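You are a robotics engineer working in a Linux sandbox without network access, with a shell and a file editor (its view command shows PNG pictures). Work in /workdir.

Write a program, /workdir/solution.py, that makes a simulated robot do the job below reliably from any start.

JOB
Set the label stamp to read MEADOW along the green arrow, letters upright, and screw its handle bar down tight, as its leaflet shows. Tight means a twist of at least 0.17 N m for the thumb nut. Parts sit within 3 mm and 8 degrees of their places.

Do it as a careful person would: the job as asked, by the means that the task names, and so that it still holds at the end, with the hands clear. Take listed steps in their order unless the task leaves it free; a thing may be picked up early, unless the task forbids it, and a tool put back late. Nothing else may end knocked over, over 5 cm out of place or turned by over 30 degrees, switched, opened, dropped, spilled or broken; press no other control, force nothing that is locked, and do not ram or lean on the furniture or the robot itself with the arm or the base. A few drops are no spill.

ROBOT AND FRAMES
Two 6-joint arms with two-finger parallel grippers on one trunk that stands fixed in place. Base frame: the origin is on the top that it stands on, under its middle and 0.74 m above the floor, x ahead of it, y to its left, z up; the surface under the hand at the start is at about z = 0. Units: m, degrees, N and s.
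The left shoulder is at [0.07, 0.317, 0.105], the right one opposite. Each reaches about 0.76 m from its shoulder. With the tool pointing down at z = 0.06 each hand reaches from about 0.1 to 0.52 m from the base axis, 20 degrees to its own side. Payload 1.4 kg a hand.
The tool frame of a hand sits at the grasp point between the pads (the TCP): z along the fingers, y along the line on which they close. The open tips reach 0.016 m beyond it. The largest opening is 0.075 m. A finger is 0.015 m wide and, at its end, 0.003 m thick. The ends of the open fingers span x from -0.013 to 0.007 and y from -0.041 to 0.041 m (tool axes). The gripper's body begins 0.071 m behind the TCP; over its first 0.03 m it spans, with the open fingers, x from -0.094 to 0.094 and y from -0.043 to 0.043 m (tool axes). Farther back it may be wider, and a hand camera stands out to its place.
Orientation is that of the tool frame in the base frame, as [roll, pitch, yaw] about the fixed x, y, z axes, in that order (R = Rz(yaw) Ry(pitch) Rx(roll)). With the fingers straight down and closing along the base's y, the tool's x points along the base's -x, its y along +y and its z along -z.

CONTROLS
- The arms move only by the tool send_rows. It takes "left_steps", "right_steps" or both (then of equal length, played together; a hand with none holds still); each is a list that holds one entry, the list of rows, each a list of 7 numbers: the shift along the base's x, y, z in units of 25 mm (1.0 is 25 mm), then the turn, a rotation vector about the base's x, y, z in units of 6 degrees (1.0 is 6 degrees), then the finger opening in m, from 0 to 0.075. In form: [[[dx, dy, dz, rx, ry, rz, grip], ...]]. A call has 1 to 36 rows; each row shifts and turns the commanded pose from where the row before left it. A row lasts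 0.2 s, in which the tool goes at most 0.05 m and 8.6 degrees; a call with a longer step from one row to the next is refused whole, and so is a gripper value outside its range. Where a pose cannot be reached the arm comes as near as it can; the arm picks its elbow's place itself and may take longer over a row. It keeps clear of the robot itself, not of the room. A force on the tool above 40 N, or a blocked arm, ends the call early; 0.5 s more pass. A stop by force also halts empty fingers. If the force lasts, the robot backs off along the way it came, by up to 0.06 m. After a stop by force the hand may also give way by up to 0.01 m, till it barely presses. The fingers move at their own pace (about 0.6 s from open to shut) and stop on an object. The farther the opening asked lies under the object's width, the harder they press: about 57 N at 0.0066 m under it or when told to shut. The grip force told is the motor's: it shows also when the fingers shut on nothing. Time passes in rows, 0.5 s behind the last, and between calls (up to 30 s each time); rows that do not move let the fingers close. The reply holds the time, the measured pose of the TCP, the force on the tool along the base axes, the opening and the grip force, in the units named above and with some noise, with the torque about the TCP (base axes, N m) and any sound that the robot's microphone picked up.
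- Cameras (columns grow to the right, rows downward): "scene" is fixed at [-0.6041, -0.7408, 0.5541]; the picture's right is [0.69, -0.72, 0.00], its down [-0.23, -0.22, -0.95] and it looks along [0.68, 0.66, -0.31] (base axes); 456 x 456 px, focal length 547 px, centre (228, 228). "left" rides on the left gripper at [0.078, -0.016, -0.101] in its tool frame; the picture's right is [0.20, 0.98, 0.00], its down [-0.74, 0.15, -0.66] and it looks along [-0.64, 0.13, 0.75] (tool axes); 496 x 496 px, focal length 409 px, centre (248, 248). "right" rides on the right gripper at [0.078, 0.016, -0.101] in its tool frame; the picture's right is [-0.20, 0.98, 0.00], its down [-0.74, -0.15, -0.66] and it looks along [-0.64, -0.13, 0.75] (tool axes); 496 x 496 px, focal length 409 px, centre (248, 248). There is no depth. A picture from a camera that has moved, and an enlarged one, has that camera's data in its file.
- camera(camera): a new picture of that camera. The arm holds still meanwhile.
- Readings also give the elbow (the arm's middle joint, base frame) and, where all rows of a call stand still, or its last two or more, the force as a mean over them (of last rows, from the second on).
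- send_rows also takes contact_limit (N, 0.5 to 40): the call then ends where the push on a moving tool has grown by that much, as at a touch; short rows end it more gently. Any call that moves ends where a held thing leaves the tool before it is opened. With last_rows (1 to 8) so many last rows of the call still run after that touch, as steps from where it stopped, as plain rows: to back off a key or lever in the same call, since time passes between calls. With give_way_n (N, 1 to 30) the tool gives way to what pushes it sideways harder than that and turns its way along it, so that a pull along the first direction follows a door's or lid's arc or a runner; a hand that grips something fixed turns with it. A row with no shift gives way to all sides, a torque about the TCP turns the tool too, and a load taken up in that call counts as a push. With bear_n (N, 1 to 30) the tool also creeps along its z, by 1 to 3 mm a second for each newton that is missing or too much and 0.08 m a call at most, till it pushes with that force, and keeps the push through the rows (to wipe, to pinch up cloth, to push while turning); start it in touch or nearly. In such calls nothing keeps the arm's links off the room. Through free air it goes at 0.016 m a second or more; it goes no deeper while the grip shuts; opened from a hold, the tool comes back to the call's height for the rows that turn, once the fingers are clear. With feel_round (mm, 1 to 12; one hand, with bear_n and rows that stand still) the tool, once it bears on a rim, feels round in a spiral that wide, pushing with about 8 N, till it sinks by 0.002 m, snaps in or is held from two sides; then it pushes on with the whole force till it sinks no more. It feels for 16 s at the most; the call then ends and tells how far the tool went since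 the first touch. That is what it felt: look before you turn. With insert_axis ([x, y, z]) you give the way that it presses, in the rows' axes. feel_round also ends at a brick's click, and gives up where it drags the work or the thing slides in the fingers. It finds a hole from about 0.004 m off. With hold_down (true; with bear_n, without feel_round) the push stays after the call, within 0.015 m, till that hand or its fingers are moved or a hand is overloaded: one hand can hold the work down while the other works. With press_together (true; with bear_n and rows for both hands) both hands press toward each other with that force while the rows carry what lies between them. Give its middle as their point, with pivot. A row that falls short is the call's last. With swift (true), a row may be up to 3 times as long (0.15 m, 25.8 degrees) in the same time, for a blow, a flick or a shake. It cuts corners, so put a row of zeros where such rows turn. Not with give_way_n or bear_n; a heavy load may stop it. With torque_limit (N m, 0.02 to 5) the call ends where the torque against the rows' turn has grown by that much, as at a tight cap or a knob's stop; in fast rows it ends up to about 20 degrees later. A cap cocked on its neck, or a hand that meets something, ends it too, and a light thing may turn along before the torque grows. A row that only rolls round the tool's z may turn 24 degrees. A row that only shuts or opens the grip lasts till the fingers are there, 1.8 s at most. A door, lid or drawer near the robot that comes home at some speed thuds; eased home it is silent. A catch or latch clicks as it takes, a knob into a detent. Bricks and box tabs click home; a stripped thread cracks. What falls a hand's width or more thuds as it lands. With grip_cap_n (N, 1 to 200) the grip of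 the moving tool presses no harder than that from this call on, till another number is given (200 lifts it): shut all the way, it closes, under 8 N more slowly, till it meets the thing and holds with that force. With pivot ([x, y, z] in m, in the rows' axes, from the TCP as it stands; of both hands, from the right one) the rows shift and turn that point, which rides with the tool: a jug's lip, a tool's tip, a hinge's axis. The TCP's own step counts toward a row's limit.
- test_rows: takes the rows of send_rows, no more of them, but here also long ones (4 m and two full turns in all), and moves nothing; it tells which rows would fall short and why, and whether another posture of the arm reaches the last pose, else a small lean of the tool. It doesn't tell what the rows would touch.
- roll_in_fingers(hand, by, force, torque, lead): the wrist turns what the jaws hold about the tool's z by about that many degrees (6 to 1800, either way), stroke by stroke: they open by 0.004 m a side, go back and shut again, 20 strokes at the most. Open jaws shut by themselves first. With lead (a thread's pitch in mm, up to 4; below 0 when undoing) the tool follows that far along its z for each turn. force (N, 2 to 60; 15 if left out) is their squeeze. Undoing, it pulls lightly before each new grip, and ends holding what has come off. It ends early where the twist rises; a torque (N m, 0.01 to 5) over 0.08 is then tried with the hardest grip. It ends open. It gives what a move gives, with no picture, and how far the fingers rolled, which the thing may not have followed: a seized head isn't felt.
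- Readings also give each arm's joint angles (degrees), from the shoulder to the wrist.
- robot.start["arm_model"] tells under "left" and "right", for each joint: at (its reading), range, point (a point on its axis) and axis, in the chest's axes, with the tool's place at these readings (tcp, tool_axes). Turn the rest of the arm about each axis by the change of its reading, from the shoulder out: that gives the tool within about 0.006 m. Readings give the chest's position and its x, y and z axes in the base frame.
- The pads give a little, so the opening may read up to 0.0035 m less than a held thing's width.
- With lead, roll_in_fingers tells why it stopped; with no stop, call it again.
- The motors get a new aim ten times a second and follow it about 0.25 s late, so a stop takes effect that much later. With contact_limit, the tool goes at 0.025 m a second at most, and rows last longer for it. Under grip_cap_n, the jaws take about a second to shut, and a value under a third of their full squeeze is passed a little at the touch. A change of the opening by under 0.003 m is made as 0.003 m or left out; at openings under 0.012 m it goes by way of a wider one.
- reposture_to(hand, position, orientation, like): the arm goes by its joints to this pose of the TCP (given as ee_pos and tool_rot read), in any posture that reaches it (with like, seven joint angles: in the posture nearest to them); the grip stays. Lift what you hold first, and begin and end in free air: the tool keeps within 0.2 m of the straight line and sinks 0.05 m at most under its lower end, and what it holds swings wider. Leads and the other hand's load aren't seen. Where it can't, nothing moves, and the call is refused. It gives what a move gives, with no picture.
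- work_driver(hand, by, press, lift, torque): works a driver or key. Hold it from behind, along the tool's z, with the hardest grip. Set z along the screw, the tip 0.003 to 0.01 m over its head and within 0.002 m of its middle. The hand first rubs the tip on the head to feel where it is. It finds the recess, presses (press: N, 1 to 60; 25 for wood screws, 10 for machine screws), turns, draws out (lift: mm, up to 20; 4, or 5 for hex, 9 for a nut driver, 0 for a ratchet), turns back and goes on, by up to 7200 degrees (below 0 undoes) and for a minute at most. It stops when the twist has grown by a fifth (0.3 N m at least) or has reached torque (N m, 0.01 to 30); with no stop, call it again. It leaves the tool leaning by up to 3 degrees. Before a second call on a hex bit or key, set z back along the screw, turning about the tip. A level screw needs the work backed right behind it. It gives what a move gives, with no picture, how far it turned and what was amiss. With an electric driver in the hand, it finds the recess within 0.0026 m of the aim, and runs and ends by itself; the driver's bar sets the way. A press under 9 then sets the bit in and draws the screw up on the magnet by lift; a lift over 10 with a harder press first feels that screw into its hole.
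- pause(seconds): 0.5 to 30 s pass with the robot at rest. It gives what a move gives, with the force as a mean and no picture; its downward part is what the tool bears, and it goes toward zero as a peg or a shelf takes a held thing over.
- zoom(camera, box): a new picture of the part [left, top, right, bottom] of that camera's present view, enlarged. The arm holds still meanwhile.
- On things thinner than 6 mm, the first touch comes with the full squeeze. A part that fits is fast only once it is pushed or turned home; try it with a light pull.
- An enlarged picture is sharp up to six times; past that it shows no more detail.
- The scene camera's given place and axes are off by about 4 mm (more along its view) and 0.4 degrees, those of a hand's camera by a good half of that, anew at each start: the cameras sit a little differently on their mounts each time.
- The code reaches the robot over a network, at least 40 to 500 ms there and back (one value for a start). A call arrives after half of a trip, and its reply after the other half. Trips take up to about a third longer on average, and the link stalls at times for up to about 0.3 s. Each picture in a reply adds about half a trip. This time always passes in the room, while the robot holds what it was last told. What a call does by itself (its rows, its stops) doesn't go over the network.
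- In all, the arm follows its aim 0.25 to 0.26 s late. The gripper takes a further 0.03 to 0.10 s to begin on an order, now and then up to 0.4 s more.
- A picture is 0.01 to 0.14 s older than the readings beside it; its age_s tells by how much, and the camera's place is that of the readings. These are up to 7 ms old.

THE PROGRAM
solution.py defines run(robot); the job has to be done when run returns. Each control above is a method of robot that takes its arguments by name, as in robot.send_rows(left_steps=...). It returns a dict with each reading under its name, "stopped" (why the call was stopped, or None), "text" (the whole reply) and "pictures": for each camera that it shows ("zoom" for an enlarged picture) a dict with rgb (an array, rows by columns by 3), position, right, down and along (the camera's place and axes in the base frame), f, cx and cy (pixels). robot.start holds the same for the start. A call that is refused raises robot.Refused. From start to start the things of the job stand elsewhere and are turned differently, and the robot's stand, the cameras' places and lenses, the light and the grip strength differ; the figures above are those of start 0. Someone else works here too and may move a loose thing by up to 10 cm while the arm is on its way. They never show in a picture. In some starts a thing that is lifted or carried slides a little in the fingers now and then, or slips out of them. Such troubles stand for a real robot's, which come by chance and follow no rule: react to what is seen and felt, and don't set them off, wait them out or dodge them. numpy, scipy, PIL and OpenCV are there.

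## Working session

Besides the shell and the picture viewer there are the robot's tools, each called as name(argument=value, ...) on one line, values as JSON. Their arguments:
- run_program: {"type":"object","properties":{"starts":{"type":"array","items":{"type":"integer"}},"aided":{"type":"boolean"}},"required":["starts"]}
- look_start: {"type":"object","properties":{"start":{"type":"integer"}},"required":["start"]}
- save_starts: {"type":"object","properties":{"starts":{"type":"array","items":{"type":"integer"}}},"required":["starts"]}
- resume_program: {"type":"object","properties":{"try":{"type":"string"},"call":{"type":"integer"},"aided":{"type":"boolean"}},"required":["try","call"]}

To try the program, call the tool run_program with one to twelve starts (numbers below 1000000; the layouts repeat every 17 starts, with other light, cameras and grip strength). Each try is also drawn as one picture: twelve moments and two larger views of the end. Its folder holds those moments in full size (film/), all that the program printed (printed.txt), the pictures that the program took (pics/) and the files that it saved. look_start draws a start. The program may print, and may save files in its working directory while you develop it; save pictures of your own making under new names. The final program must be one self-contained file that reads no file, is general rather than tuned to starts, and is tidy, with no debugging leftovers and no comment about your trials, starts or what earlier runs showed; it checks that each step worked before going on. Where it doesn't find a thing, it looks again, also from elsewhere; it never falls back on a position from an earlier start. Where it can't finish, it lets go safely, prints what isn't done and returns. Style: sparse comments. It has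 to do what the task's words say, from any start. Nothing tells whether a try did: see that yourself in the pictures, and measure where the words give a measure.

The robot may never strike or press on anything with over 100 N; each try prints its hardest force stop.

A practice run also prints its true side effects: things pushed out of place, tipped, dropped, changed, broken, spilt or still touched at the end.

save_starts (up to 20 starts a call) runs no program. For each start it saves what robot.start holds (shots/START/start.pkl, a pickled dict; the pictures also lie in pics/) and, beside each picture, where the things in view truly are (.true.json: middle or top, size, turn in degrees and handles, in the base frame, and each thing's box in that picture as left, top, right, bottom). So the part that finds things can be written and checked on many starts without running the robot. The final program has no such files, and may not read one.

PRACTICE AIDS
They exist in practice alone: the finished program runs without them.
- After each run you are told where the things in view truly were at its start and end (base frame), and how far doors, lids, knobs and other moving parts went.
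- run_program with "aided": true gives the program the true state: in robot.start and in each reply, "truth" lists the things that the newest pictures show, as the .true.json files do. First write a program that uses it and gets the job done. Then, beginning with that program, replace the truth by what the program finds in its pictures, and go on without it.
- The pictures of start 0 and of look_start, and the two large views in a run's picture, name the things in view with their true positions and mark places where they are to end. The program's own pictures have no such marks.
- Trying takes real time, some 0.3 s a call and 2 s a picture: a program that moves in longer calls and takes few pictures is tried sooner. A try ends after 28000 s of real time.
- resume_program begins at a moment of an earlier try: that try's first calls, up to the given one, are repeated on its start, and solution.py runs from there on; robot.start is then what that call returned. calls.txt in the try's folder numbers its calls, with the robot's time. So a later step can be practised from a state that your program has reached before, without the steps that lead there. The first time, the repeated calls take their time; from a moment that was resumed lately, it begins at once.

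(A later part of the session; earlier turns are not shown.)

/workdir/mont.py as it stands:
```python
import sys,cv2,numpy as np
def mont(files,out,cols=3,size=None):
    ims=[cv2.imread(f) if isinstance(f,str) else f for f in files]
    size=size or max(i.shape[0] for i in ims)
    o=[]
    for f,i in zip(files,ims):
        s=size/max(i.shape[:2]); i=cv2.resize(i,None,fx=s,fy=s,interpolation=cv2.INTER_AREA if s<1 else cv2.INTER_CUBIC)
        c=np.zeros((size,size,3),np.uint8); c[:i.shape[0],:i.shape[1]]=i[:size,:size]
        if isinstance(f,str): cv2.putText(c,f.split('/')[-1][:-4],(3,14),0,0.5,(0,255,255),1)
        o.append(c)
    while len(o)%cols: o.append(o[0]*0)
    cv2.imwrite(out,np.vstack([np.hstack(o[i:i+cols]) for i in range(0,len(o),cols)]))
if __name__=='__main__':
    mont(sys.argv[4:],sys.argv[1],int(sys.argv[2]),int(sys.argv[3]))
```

View /workdir/m1.png

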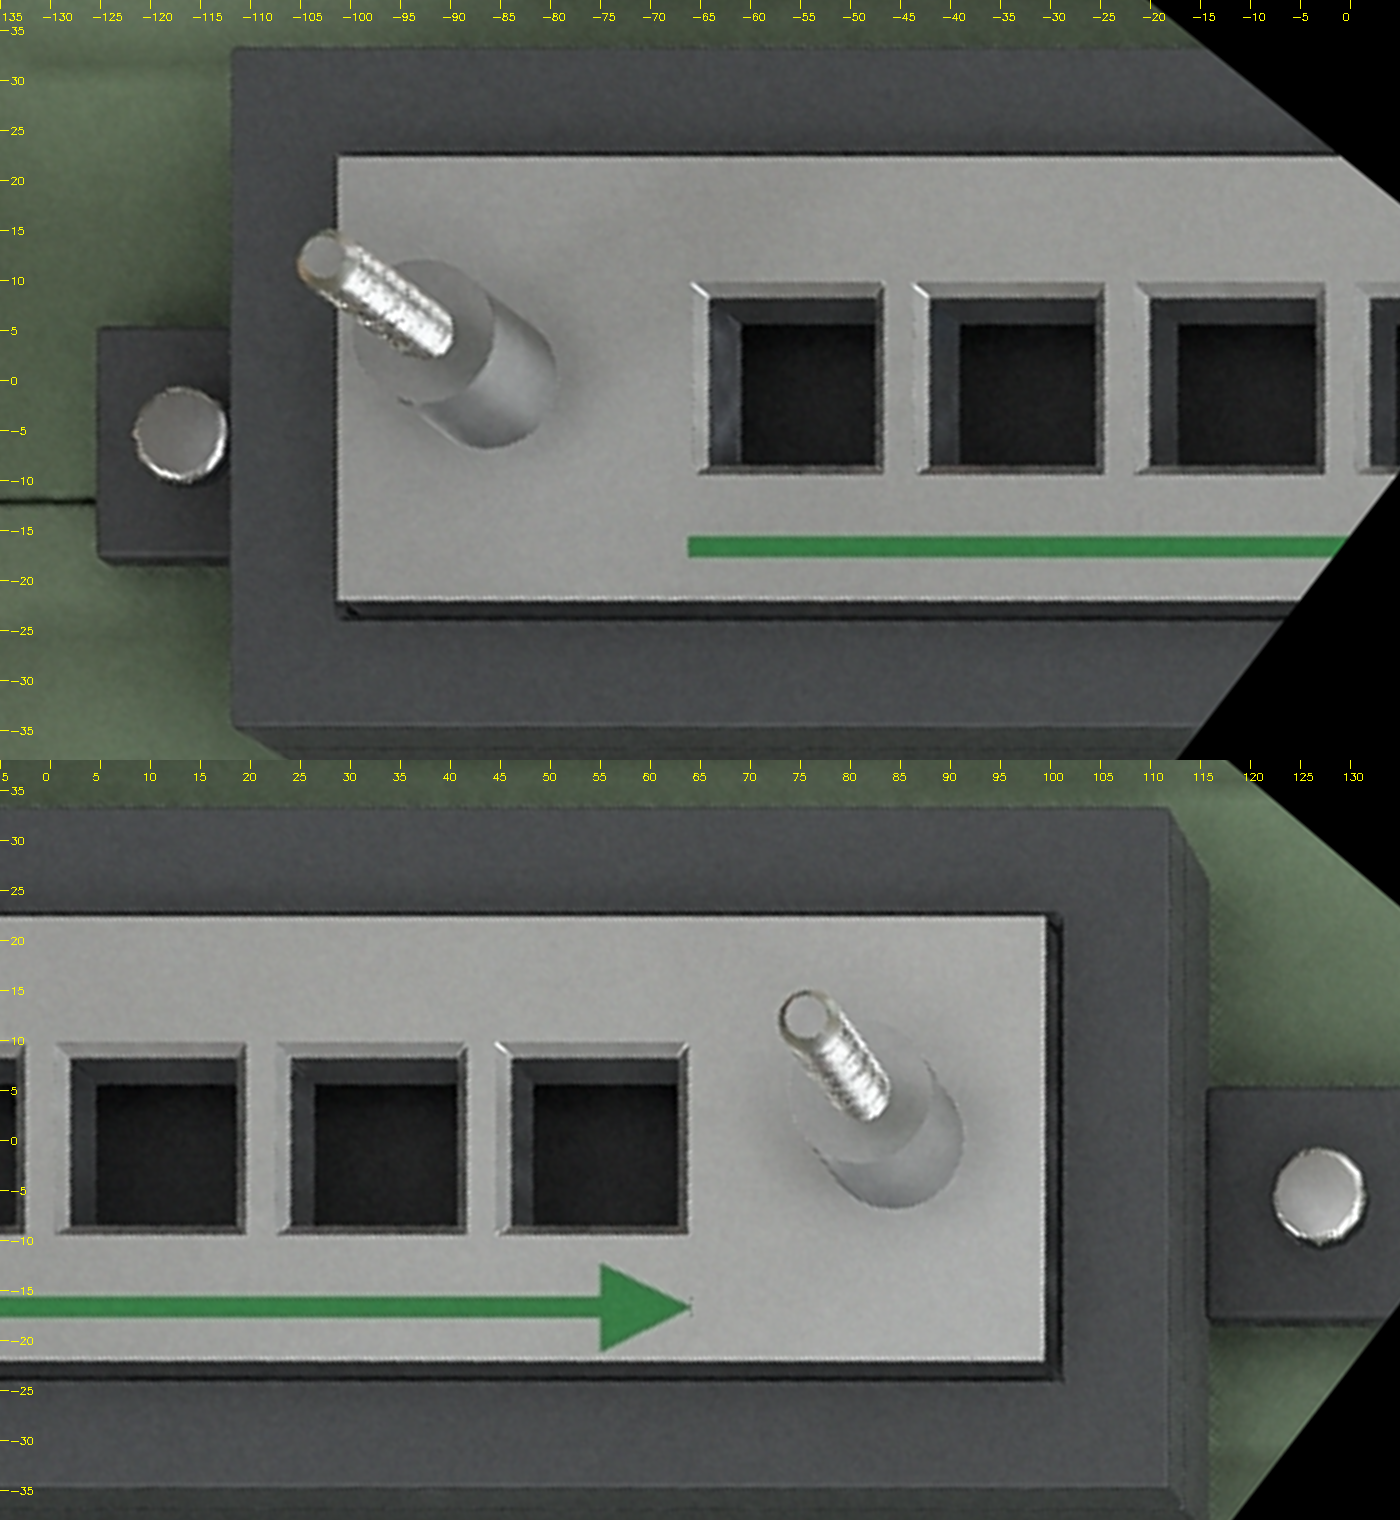

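```bash
cd /workdir; cat > dev/k2.py <<'E'
import numpy as np, pickle, time, os
import cv2
from scipy.spatial.transform import Rotation

DOWN = np.diag([-1.0, 1.0, -1.0])
EX, EY, EZ = np.eye(3)

def rot(w):
    return cv2.Rodrigues(np.asarray(w, float))[0]

def unrot(R):
    return Rotation.from_matrix(R).as_rotvec()

def rx(deg): return rot(EX * np.radians(deg))
def ry(deg): return rot(EY * np.radians(deg))
def rz(deg): return rot(EZ * np.radians(deg))

def pose(R=None, p=(0, 0, 0)):
    T = np.eye(4)
    if R is not None:
        T[:3, :3] = R
    T[:3, 3] = p
    return T

def inv(T):
    return pose(T[:3, :3].T, -T[:3, :3].T @ T[:3, 3])

def carry(T, P):
    return np.asarray(P) @ T[:3, :3].T + T[:3, 3]

def wrap(deg):
    return (deg + 180) % 360 - 180

def ortho(M):
    u, _, v = np.linalg.svd(np.asarray(M, float))
    return u @ v

class Chain:
    """Kinematics of one arm. Angles: base, shoulder, elbow, wrist pitch, wrist yaw, roll; all 0 with the tool down."""
    USED = [0, 1, 3, 4, 5, 6]
    ZERO = np.array([0, 0, 90, 90, 90, 0.0])
    AXES = np.array([EZ, EY, EY, EY, EX, EZ])

    def __init__(self, start, hand):
        m = start["arm_model"][hand]
        chest = np.array(start["chest position"])
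        at, span, point, axis = (np.array(m[k], float)[self.USED] for k in ("at", "range", "point", "axis"))
        T, points, axes = np.eye(4), [], []
        for a, p, d in zip(axis, point + chest, self.ZERO - at):
            points.append(carry(T, p))
            axes.append(T[:3, :3] @ a)
            R = rot(a / np.linalg.norm(a) * np.radians(d))
            T = T @ pose(R, p - R @ p)
        self.sign = np.sign((np.array(axes) * self.AXES).sum(1))
        self.low, self.high = np.sort((span - self.ZERO[:, None]) * self.sign[:, None], axis=1).T
        self.points = np.array(points)
        self.points[:, 1] = self.points[0, 1]
        self.points[4:, 0], self.points[4:, 2] = points[5][0], points[4][2]
        self.tcp = carry(T, np.array(m["tcp"]) + chest)
        self.tcp[1] = self.points[0, 1]
        self.base = self.points[0] * [1, 1, 0]

    def links(self, q):
        T, out = np.eye(4), []
        for a, p, d in zip(self.AXES, self.points, q):
            R = rot(a * np.radians(d))
            T = T @ pose(R, p - R @ p)
            out.append(T)
        return out

    def fk(self, q):
        return self.links(q)[-1] @ pose(DOWN, self.tcp)

    def jacobian(self, q):
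        L = self.links(q)
        axes = np.array([T[:3, :3] @ a for T, a in zip(L, self.AXES)])
        points = np.array([carry(T, p) for T, p in zip(L, self.points)])
        return np.vstack([np.cross(axes, carry(L[-1], self.tcp) - points).T, axes.T])

    def ik(self, T):
        R = T[:3, :3] @ DOWN
        w = T[:3, 3] - R @ (self.tcp - self.points[4]) - self.base
        q0 = np.degrees(np.arctan2(w[1], w[0]))
        pitch, q4, q5 = Rotation.from_matrix(rz(-q0) @ R).as_euler("YXZ", degrees=True)
        shoulder, elbow, wrist, centre = self.points[1:5]
        d = rz(-q0) @ w + self.base - ry(pitch) @ (centre - wrist) - shoulder
        upper, fore = elbow - shoulder, wrist - elbow
        a, b, c = (np.linalg.norm(v) for v in (upper, fore, d))
        if not abs(a - b) + 1e-3 < c < a + b - 1e-3:
            return None
        lean = lambda v: np.degrees(np.arctan2(v[0], v[2]))
        bend = 180 - np.degrees(np.arccos((a * a + b * b - c * c) / (2 * a * b)))
        q1 = lean(d) - np.degrees(np.arccos((a * a + c * c - b * b) / (2 * a * c))) - lean(upper)
        q2 = bend - (lean(fore) - lean(upper))
        return np.array([q0, q1, q2, pitch - q1 - q2, q4, q5])

    def margin(self, q):
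        return -90.0 if q is None else min((q - self.low).min(), (self.high - q).min())

def read_pose(r, hand):
    return pose(Rotation.from_euler("xyz", r[hand + "_tool_rot"], degrees=True).as_matrix(), r[hand + "_ee_pos"])
E
cat > dev/a2.py <<'E'
LOG=[]
def dump(): pickle.dump(LOG,open('log.pkl','wb'))
class A:
    def __init__(s,robot,h):
        s.r=robot;s.h=h;s.k=Chain(robot.start,h);s.upd(robot.start);s.qc=s.q.copy();s.g=0.075
        s.sync(s.q)
    def upd(s,r):
        s.last=r;s.T=read_pose(r,s.h);s.q=s.k.ik(s.T)
    def sync(s,q):
        T=s.k.fk(q)
        r=s.r.reposture_to(hand=s.h,position=T[:3,3].tolist(),orientation=Rotation.from_matrix(T[:3,:3]).as_euler('xyz',degrees=True).tolist())
        s.qc=np.array(q);s.upd(r);LOG.append(('sync',s.h,s.qc.copy(),r)); return r
    def rows(s,qs,hold=1,**k):
        rows=[];T0=s.k.fk(s.qc)
        for q in qs:
            T=s.k.fk(q); rows.append([*map(float,(T[:3,3]-T0[:3,3])/.025),*map(float,np.degrees(unrot(T[:3,:3]@T0[:3,:3].T))/6),s.g]);T0=T
        rows+=[[0]*6+[s.g]]*hold
        for i in range(0,len(rows),36):
            r=s.r.send_rows(**{s.h+'_steps':[rows[i:i+36]]},**k)
            if r['stopped']: print('STOP',r['stopped'])
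        if len(qs): s.qc=np.array(qs[-1])
        s.upd(r);LOG.append(('go',s.h,s.qc.copy(),r)); return r
    def goq(s,q,**k):
        assert s.k.margin(q)>0.5,q
        A,B=s.k.fk(s.qc),s.k.fk(q)
        n=int(max(1,np.ceil(np.linalg.norm(A[:3,3]-B[:3,3])/.025),np.ceil(np.abs(q-s.qc).sum()/7)))
        return s.rows([s.qc+(q-s.qc)*i/n for i in range(1,n+1)],**k)
    def go(s,T,step=0.02,**k):
        A=s.k.fk(s.qc); d=T[:3,3]-A[:3,3]; w=unrot(T[:3,:3]@A[:3,:3].T)
        n=int(max(1,np.ceil(np.linalg.norm(d)/step),np.ceil(np.degrees(np.linalg.norm(w))/7)))
        qs=[s.k.ik(pose(rot(w*i/n)@A[:3,:3],A[:3,3]+d*i/n)) for i in range(1,n+1)]
        assert min(s.k.margin(q) for q in qs)>0.3
        return s.rows(qs,**k)
    def pic(s,box=None,cam=None):
        r=s.r.camera(camera=cam or s.h) if box is None else s.r.zoom(camera=cam or s.h,box=box)
        LOG.append(('pic',s.h,s.qc.copy(),r,s.last)); return r
E
cat > dev/e3.py <<'E'
def run(robot):
    fr=[t for t in robot.start['truth'] if t['name']=='stamp frame'][0]; C=np.array(fr['centre'])*[1,1,0]
    rng=np.random.default_rng(1)
    for h,sg in (('right',1),('left',-1)):
        a=A(robot,h); q0=a.q.copy()
        print(a.last['text'][-300:])
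        def P(hd,d,z,tilt=0,side=0):
            R=rz(hd)@ry(-tilt)@rx(side)@DOWN
            return pose(R,C+rz(hd)@[d,0,0]+[0,0,z])
        a.go(pose(ry(-8)@DOWN,[0.33,-0.27*sg,0.14]))
        a.goq(a.k.ik(P(90*sg,-0.02,0.125,12)))
        a.go(P(90*sg,-0.01,0.105,8))
        a.pic()
        qq=a.qc.copy()
        for j in range(6):
            e=np.eye(6)[j]*(0.3 if j<3 else 0.7)
            for k in [1,2,3,4,5,6,5,4,3,2,1,0,-1,-2,-3,-4,-5,-6,-5,-4,-3,-2,-1,0]:
                a.rows([qq+e*k])
                if k in(6,-6,0): a.pic()
        n=0
        while n<16:
            hd=sg*rng.uniform(-30,170); T=P(hd,rng.uniform(-0.06,0.0),rng.uniform(0.11,0.16),rng.uniform(-25,10),rng.uniform(-15,15))
            q=a.k.ik(T)
            if a.k.margin(q)<2: continue
            if min(a.k.fk(a.qc+(q-a.qc)*u)[2,3] for u in np.linspace(0,1,10))<0.10: continue
            a.goq(q); a.pic(); n+=1
        a.goq(q0*[1,1,1,1,1,1]+[0,-5,0,0,0,0])
    dump()
E
cat dev/k2.py dev/a2.py dev/e3.py > solution.py
python3 - <<'E'
import sys; sys.path.insert(0,'/workdir/dev')
from k2 import *
st=pickle.load(open('/workdir/shots/0/start.pkl','rb'))
for h in('left','right'):
    k=Chain(st,h); print(k.sign,k.low,k.high,k.points,k.tcp)
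    q=k.ik(read_pose(st,h)); print(q.round(2),q*k.sign+k.ZERO,st[h+'_joint angles'],np.abs(k.fk(q)-read_pose(st,h)).max())
E
```

```text
[-1.  1.  1.  1.  1.  1.] [-173.  -88.  -88. -178.  -88. -118.] [148. 118.  85.  -2.  88. 118.] [[0.06       0.3001     0.0641    ]
 [0.08003239 0.3001     0.105     ]
 [0.07996342 0.3001     0.36905415]
 [0.32501603 0.3001     0.42902436]
 [0.32500558 0.3001     0.355071  ]
 [0.32500558 0.3001     0.355071  ]] [0.28094449 0.3001     0.1887555 ]
[ 59.89  23.04  -8.64 -14.05   0.6  -58.89] [-59.89021516  23.04428901  81.36427611  75.95312375  90.59932122
 -58.88832348] [-59.9, 23.0, 0.0, 81.4, 75.9, 90.6, -58.9] 1.249000902703301e-16
[ 1.  1.  1.  1. -1. -1.] [-148.  -88.  -88. -178.  -88. -118.] [173. 118.  85.  -2.  88. 118.] [[ 0.06       -0.2999      0.0641    ]
 [ 0.080001   -0.2999      0.105     ]
 [ 0.0799852  -0.2999      0.36901095]
 [ 0.32503719 -0.2999      0.42905532]
 [ 0.32500227 -0.2999      0.35504547]
 [ 0.32500227 -0.2999      0.35504547]] [ 0.28100621 -0.2999      0.18872988]
[  0.6   25.9  -16.4   -8.61   0.81  -0.9 ] [ 0.59922906 25.89608816 73.60283895 81.38840767 89.18597461  0.89920887] [0.6, 25.9, 0.0, 73.6, 81.3, 89.1, 0.9] 2.220446049250313e-16
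```

run_program(starts=[2], aided=true)

```text
start 2: the program ran to its end; ended at 546 s after 412 calls; force stops 0; side effects: none; picture: runs/006_start2/film.png
truly, at the start (base frame, m): letter block middle [0.205, 0.003, 0.017], turned 96.0 degrees; letter block middle [0.46, 0.027, 0.017], turned 151.0 degrees; letter block middle [0.236, -0.105, 0.017], turned -167.0 degrees; letter block middle [0.426, 0.115, 0.017], turned -166.0 degrees; letter block middle [0.448, 0.171, 0.017], turned -62.0 degrees; letter block middle [0.257, 0.024, 0.017], turned 179.0 degrees; handle bar middle [0.268, -0.411, 0.032], turned 102.0 degrees; thumb nut middle [0.278, -0.226, 0.007], turned 141.0 degrees; thumb nut middle [0.485, -0.295, 0.007], turned 165.0 degrees; letter holder middle [0.337, 0.205, 0.009], turned -90.0 degrees; stamp frame middle [0.352, -0.04, 0.044], turned -90.0 degrees; stamp leaflet middle [0.615, -0.042, 0.133], turned -88.0 degrees; toy lantern middle [0.242, -0.611, 0.049], turned -90.0 degrees
truly, at the end (base frame, m): letter block middle [0.205, 0.003, 0.017], turned 96.0 degrees; letter block middle [0.46, 0.027, 0.017], turned 151.0 degrees; letter block middle [0.236, -0.105, 0.017], turned -167.0 degrees; letter block middle [0.426, 0.115, 0.017], turned -166.0 degrees; letter block middle [0.448, 0.171, 0.017], turned -62.0 degrees; letter block middle [0.257, 0.024, 0.017], turned 179.0 degrees; handle bar middle [0.268, -0.411, 0.032], turned 102.0 degrees; thumb nut middle [0.278, -0.226, 0.007], turned 141.0 degrees; thumb nut middle [0.485, -0.295, 0.007], turned 165.0 degrees; letter holder middle [0.337, 0.205, 0.009], turned -90.0 degrees; stamp frame middle [0.352, -0.04, 0.044], turned -90.0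 degrees; stamp leaflet middle [0.615, -0.042, 0.133], turned -88.0 degrees; toy lantern middle [0.242, -0.611, 0.049], turned -90.0 degrees
-0.2, -0.9, 0.0]
right_wrist_torque: [0.03, 0.03, 0.0]
right_grip_width: 0.075
right_grasp_force: 0.0
right_joint angles: [0.6, 25.9, 0.0, 73.8, 81.5, 89.2, 0.9]
right_elbow: [0.1952, -0.2991, 0.3419]
chest position: [-0.0, 0.0, 0.1049]
chest axes: [[1.0, 0.0, 0.0], [0.0, 1.0, 0.0], [0.0, 0.0, 1.0]]
 [2.6, 0.3, 0.3]
right_wrist_torque: [0.05, 0.0, -0.08]
right_grip_width: 0.075
right_grasp_force: 0.1
right_joint angles: [0.9, 22.3, 0.0, 72.9, 81.4, 88.7, 1.4]
right_elbow: [0.1801, -0.2981, 0.349]
chest position: [-0.0, 0.0, 0.1049]
chest axes: [[1.0, 0.0, 0.0], [0.0, 1.0, 0.0], [0.0, 0.0, 1.0]]
```

```bash
cd /workdir; cat > t3.py <<'E'
import sys; sys.path.insert(0,'dev')
from k2 import *
np.set_printoptions(linewidth=200,suppress=True,precision=2)
st=pickle.load(open('shots/2/start.pkl','rb'))
L=pickle.load(open('runs/006_start2/log.pkl','rb'))
for h in('right','left'):
    k=Chain(st,h); G=[e for e in L if e[0]=='go' and e[1]==h]
    S=G[3:3+144]
    for j in range(6):
        s=S[j*24:j*24+24]
        qc=np.array([e[2] for e in s]); q=np.array([k.ik(read_pose(e[3],h)) for e in s])
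        tau=np.array([k.jacobian(qq).T@np.r_[e[3][h+'_contact_force'],e[3][h+'_wrist_torque']] for qq,e in zip(q,s)])
        err=(q-qc)[:,j]
        print(h,j,'err',err); 
        print('      tau',tau[:,j], np.polyfit(np.radians(err),tau[:,j],1))
    print('big moves'); 
    for a,e in zip(G[146:],G[147:]):
        print((e[2]-a[2]).round(0),k.ik(read_pose(e[3],h))-e[2])
E
python3 t3.py
```

```text
right 0 err [-0.4  -0.37 -0.4  -0.35 -0.34 -0.34 -0.07  0.14  0.23  0.49  0.58  0.28  0.4   0.34  0.45  0.38  0.34  0.42  0.13 -0.04 -0.19 -0.43 -0.39 -0.47]
      tau [ 0.3  -0.08 -0.2  -0.36 -0.15 -0.1  -0.08 -0.18 -0.03  0.06 -0.38  0.05  0.08  0.06  0.48  0.08  0.11  0.25  0.18  0.24 -0.16  0.1  -0.01 -0.07] [8.83 0.01]
right 1 err [-1.06 -1.34 -0.88 -1.13 -1.49 -1.14 -0.86 -0.54 -0.3  -0.    0.33  0.63  0.91  1.25  1.53  1.64  1.91  1.63  1.32  1.04  0.74  0.42  0.17 -0.17]
      tau [ 0.35 -0.05 -0.04  0.15 -0.14  0.21  0.2  -0.1  -0.12 -0.01 -0.34 -0.27  0.27  0.09  0.19 -0.17 -0.1  -0.12  0.25  0.02 -0.26 -0.33 -0.05  0.1 ] [-1.79 -0.  ]
right 2 err [-0.11 -0.44 -0.63 -0.23 -0.37 -0.65 -0.32 -0.04  0.2   0.53  0.84  1.07  0.58  0.73  1.01  0.91  0.44  0.7   0.34 -0.02 -0.23 -0.5  -0.81 -1.12]
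      tau [ 0.17 -0.71 -0.19 -0.65 -0.7  -0.33  0.22  0.8   0.06  0.38  1.    1.02  1.05  0.51  1.11  0.91  0.67  1.24  0.47 -0.23 -0.17 -0.6  -0.41 -0.58] [52.1   0.14]
right 3 err [-0.67 -0.86 -0.92 -0.95 -0.64 -0.6   0.01  0.64  0.56  0.93  0.82  0.8   0.94  1.    1.05  0.58  0.82  0.96  0.14 -0.26 -0.92 -0.35 -0.53 -0.82]
      tau [-0.36 -0.33 -0.17 -0.14  0.04 -0.07  0.13  0.11  0.06  0.11 -0.07 -0.33  0.26  0.2   0.13 -0.33 -0.04  0.16 -0.24  0.42 -0.51  0.11 -0.14 -0.37] [ 8.59 -0.07]
right 4 err [-0.29 -0.91 -1.05 -0.98 -0.97 -1.26 -0.56  0.    0.49  0.83  0.9   0.96  0.88  0.94  0.79  0.78  0.84  0.91  0.2  -0.36 -0.92 -0.83 -0.83 -0.82]
      tau [-0.08  0.03 -0.07  0.   -0.21 -0.05  0.    0.06 -0.02  0.1   0.01 -0.09 -0.06  0.09 -0.05  0.07  0.1   0.15 -0.14 -0.04 -0.15  0.07  0.   -0.26] [ 3.02 -0.02]
right 5 err [-0.47 -0.91 -0.76 -0.63 -0.99 -0.86 -0.23  0.46  0.68  0.75  0.77  0.8   0.45  0.7   0.88  0.58  0.8   0.69 -0.05 -0.69 -0.63 -0.92 -0.76 -0.64]
      tau [ 0.01  0.   -0.02 -0.07 -0.04 -0.05  0.02  0.   -0.02 -0.    0.01 -0.01 -0.05 -0.01 -0.   -0.02 -0.03  0.03  0.04  0.01 -0.06 -0.04 -0.01 -0.07] [ 0.84 -0.02]
big moves
[  2.  -1.  -1.  -3.  -7. -20.] [-0.46  1.28  0.13  0.67  1.11  0.88]
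[-1. -4.  4.  3.  2. 50.] [ 0.65  1.81 -0.96 -0.56 -0.99 -1.25]
[ -4.   4. -10.  12.   3. -43.] [ 0.51 -1.37  1.6  -0.94 -0.91  0.93]
[  2. -13.  22. -25.  -7.  80.] [-0.42  1.27 -0.54  0.42  0.91 -0.79]
[  5.   8.  -9.   8.   1. -54.] [-0.2  -1.04  0.99 -0.33  0.06  0.72]
[ -8.   0.  -5.  12.  12. -74.] [ 0.37 -1.02  0.97 -0.45 -0.69  0.96]
[-2. -0.  1. -3.  3.  3.] [ 0.51 -0.78  0.42  0.68 -1.21 -0.76]
[  2.  -3.   0.  -4. -11. -53.] [-0.45  1.51 -0.17  0.61  0.7   0.95]
[ 13.  14.  -6.  12. -26. 120.] [-0.43 -1.22  1.16 -0.78  1.35 -0.9 ]
[ -6. -10.   8. -15.  16. -64.] [ 0.6   1.74 -1.09  0.91 -0.81  0.7 ]
[ -5.  -1.   1.   5.  14. -12.] [ 0.48  1.76 -1.07 -0.52 -0.91  0.68]
[  5.  -3.   1.  -4. -13. 102.] [-0.58  1.28 -0.4   0.26  1.08 -0.65]
[  2.   9. -11.  11.  -4.  -8.] [-0.56 -1.09  0.94 -0.66  1.14  0.76]
[ -6. -14.  17. -14.  11. -45.] [ 0.36  1.39 -0.8   0.57 -0.61  0.89]
[ 1. -1.  6. -9.  4. 47.] [-0.05  1.65 -1.04  0.91 -0.89 -0.84]
[ -2.  21. -31.  21.  -1. -86.] [ 0.45 -1.28  1.19 -0.57  0.11  0.85]
[-39. -12.  12.   2.  -2.   8.] [ 0.39  1.29 -0.65 -0.56  0.49 -0.59]
left 0 err [ 0.13 -0.06 -0.27 -0.39 -0.31 -0.59 -0.26 -0.02  0.1   0.28  0.52  0.55  0.66  0.52  0.71  0.55  0.67  0.59  0.32  0.13  0.01 -0.23 -0.42 -0.42]
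      tau [-0.22  0.14  0.43 -0.12 -0.17 -0.1  -0.25 -0.21 -0.04  0.19 -0.15  0.31  0.36  0.46  0.02 -0.01  0.47  0.22  0.01  0.12 -0.1  -0.73 -0.02 -0.12] [19.22 -0.02]
left 1 err [-1.06 -1.09 -1.39 -1.71 -1.74 -0.88 -0.64 -0.26 -0.02  0.31  0.47  0.82  1.07  1.39  1.71  1.93  1.93  1.9   1.59  1.13  0.9   0.6   0.25 -0.03]
      tau [ 0.49  0.15  0.19 -0.68 -0.09  0.67  0.07 -0.25  0.59  0.27  0.1   0.3   0.18  0.3   0.56  0.37 -0.34 -0.26  0.13  0.01 -0.01  0.6   0.24 -0.67] [1.91 0.11]
left 2 err [-0.13 -0.06 -0.57 -0.78 -0.49 -0.76 -0.5  -0.16  0.11  0.53  0.14  0.45  0.66  1.02  0.04  0.39  0.79  1.12  0.62  0.36  0.14 -0.24 -0.41 -0.23]
      tau [-0.07 -0.68  0.05 -0.4  -0.55 -0.67  0.07 -0.31 -0.84  0.56  0.53  1.03  0.64  0.55  1.08  0.03 -0.8   0.83 -0.28  0.23  0.37 -0.31  0.03 -0.91] [29.27 -0.04]
left 3 err [-0.9  -0.86 -0.68 -0.52 -0.26 -0.57 -0.05  0.56  0.91  0.75  1.14  1.07  0.44  0.69  1.28  0.87  0.84  0.57 -0.27 -0.85 -1.32 -0.94 -0.24 -0.94]
      tau [-0.69 -0.16 -0.08 -0.1   0.69  0.13 -0.67  0.84  0.06  0.32  0.73  0.58 -0.36  0.22  0.74 -0.08  0.36 -0.22 -0.72 -0.22 -0.84 -0.36  0.63 -0.23] [21.64  0.01]
left 4 err [-0.79 -0.79 -0.7  -0.68 -0.6  -0.66 -0.04  0.59  0.78  0.77  0.83  0.76  0.96  0.88  1.02  0.93  0.99  1.06  0.21 -0.41 -1.05 -0.69 -0.6  -0.52]
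      tau [-0.12  0.03 -0.11  0.05 -0.16  0.14  0.04 -0.12  0.04  0.    0.12 -0.04  0.09  0.06 -0.08  0.05  0.    0.1  -0.03 -0.    0.05 -0.01 -0.13 -0.02] [ 1.69 -0.  ]
left 5 err [-0.7  -1.09 -1.25 -1.17 -1.39 -1.12 -0.3   0.26  0.83  0.79  0.84  0.87  0.7   0.72  1.15  0.92  0.9   0.94  0.28 -0.42 -0.96 -1.09 -1.14 -1.19]
      tau [-0.01 -0.04  0.05 -0.04 -0.11 -0.06 -0.07 -0.09 -0.03  0.04  0.07  0.03  0.09  0.02  0.06  0.08  0.    0.09 -0.    0.01  0.02 -0.12 -0.06 -0.02] [2.34 0.  ]
big moves
[ 4. -4.  6.  0. -2. 92.] [-0.44  1.75 -0.75 -0.14  0.64 -1.25]
[-4. -1. -3.  2. 11.  0.] [ 0.3   1.95  0.76 -0.47 -0.85 -0.8 ]
[-5. -1.  5. -0.  7. -1.] [ 0.41  1.67 -0.52  0.13 -0.87  0.33]
[ 16.   7.  -4.  -0. -35.   7.] [-0.36 -1.58  1.36 -0.05  1.43 -0.81]
[  -8.  -16.   10.   -8.   22. -148.] [ 0.32  1.6  -1.02  0.83 -0.58  1.45]
[ -2.  11. -15.   8.  -2.  72.] [ 0.4  -1.27  1.04 -0.5   0.7  -1.31]
[-11. -12.  21. -10.  19. -85.] [ 0.47  1.95 -1.21  0.96 -1.07  1.17]
[ 16.  13. -26.  11. -23. 133.] [-0.4  -1.43  1.36 -0.91  0.82 -1.18]
[  -6.  -12.   21.   -9.    7. -113.] [ 0.45  1.77 -1.02  0.72 -0.82  1.18]
[ -4.   5.  -3.   6.  -2. -21.] [ 0.3  -1.15  1.04 -0.85  0.65  1.3 ]
[-10. -11.  15. -13.  26.   2.] [ 0.53  1.51 -0.86  0.73 -1.39 -0.73]
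[  8.   9. -18.  16. -22.  -2.] [-0.52 -1.01  0.74 -0.43  0.92  0.85]
[  5.  -6.   7.  -6.  -2. 135.] [-0.45  1.87 -1.25  0.86  0.68 -1.16]
[ -5.  13. -21.   7.  11. -60.] [ 0.32 -0.82  0.27 -0.26 -0.74  1.33]
[ -2.  -6.  25. -13.  10. -59.] [ 0.45  1.91 -1.05  0.57 -1.01  0.98]
[ -0.   1.  -3.   4.   2. -23.] [ 0.49  1.03  0.17  0.   -1.16  1.23]
[ 57. -15.  11.   4. -21. 110.] [-0.47  1.44 -1.   -0.52  0.71 -1.13]
```

```bash
cd /workdir; python3 mont.py m1.png 6 250 $(ls runs/006_start2/pics/*_right.png | tail -n 18) $(ls runs/006_start2/pics/*_left.png | tail -n 12)
python3 - <<'E'
import pickle,numpy as np,cv2
# finger silhouettes: median over starts
for h in('left','right'):
    ims=[pickle.load(open(f'/workdir/shots/{s}/start.pkl','rb'))['pictures'][h]['rgb'] for s in range(17)]
    m=np.mean(ims,0); cv2.imwrite(f'/workdir/mean_{h}.png',np.clip(m[...,::-1]*1.6,0,255).astype(np.uint8))
E
python3 mont.py m2.png 2 744 mean_left.png mean_right.png
```

```text
(no output)
```

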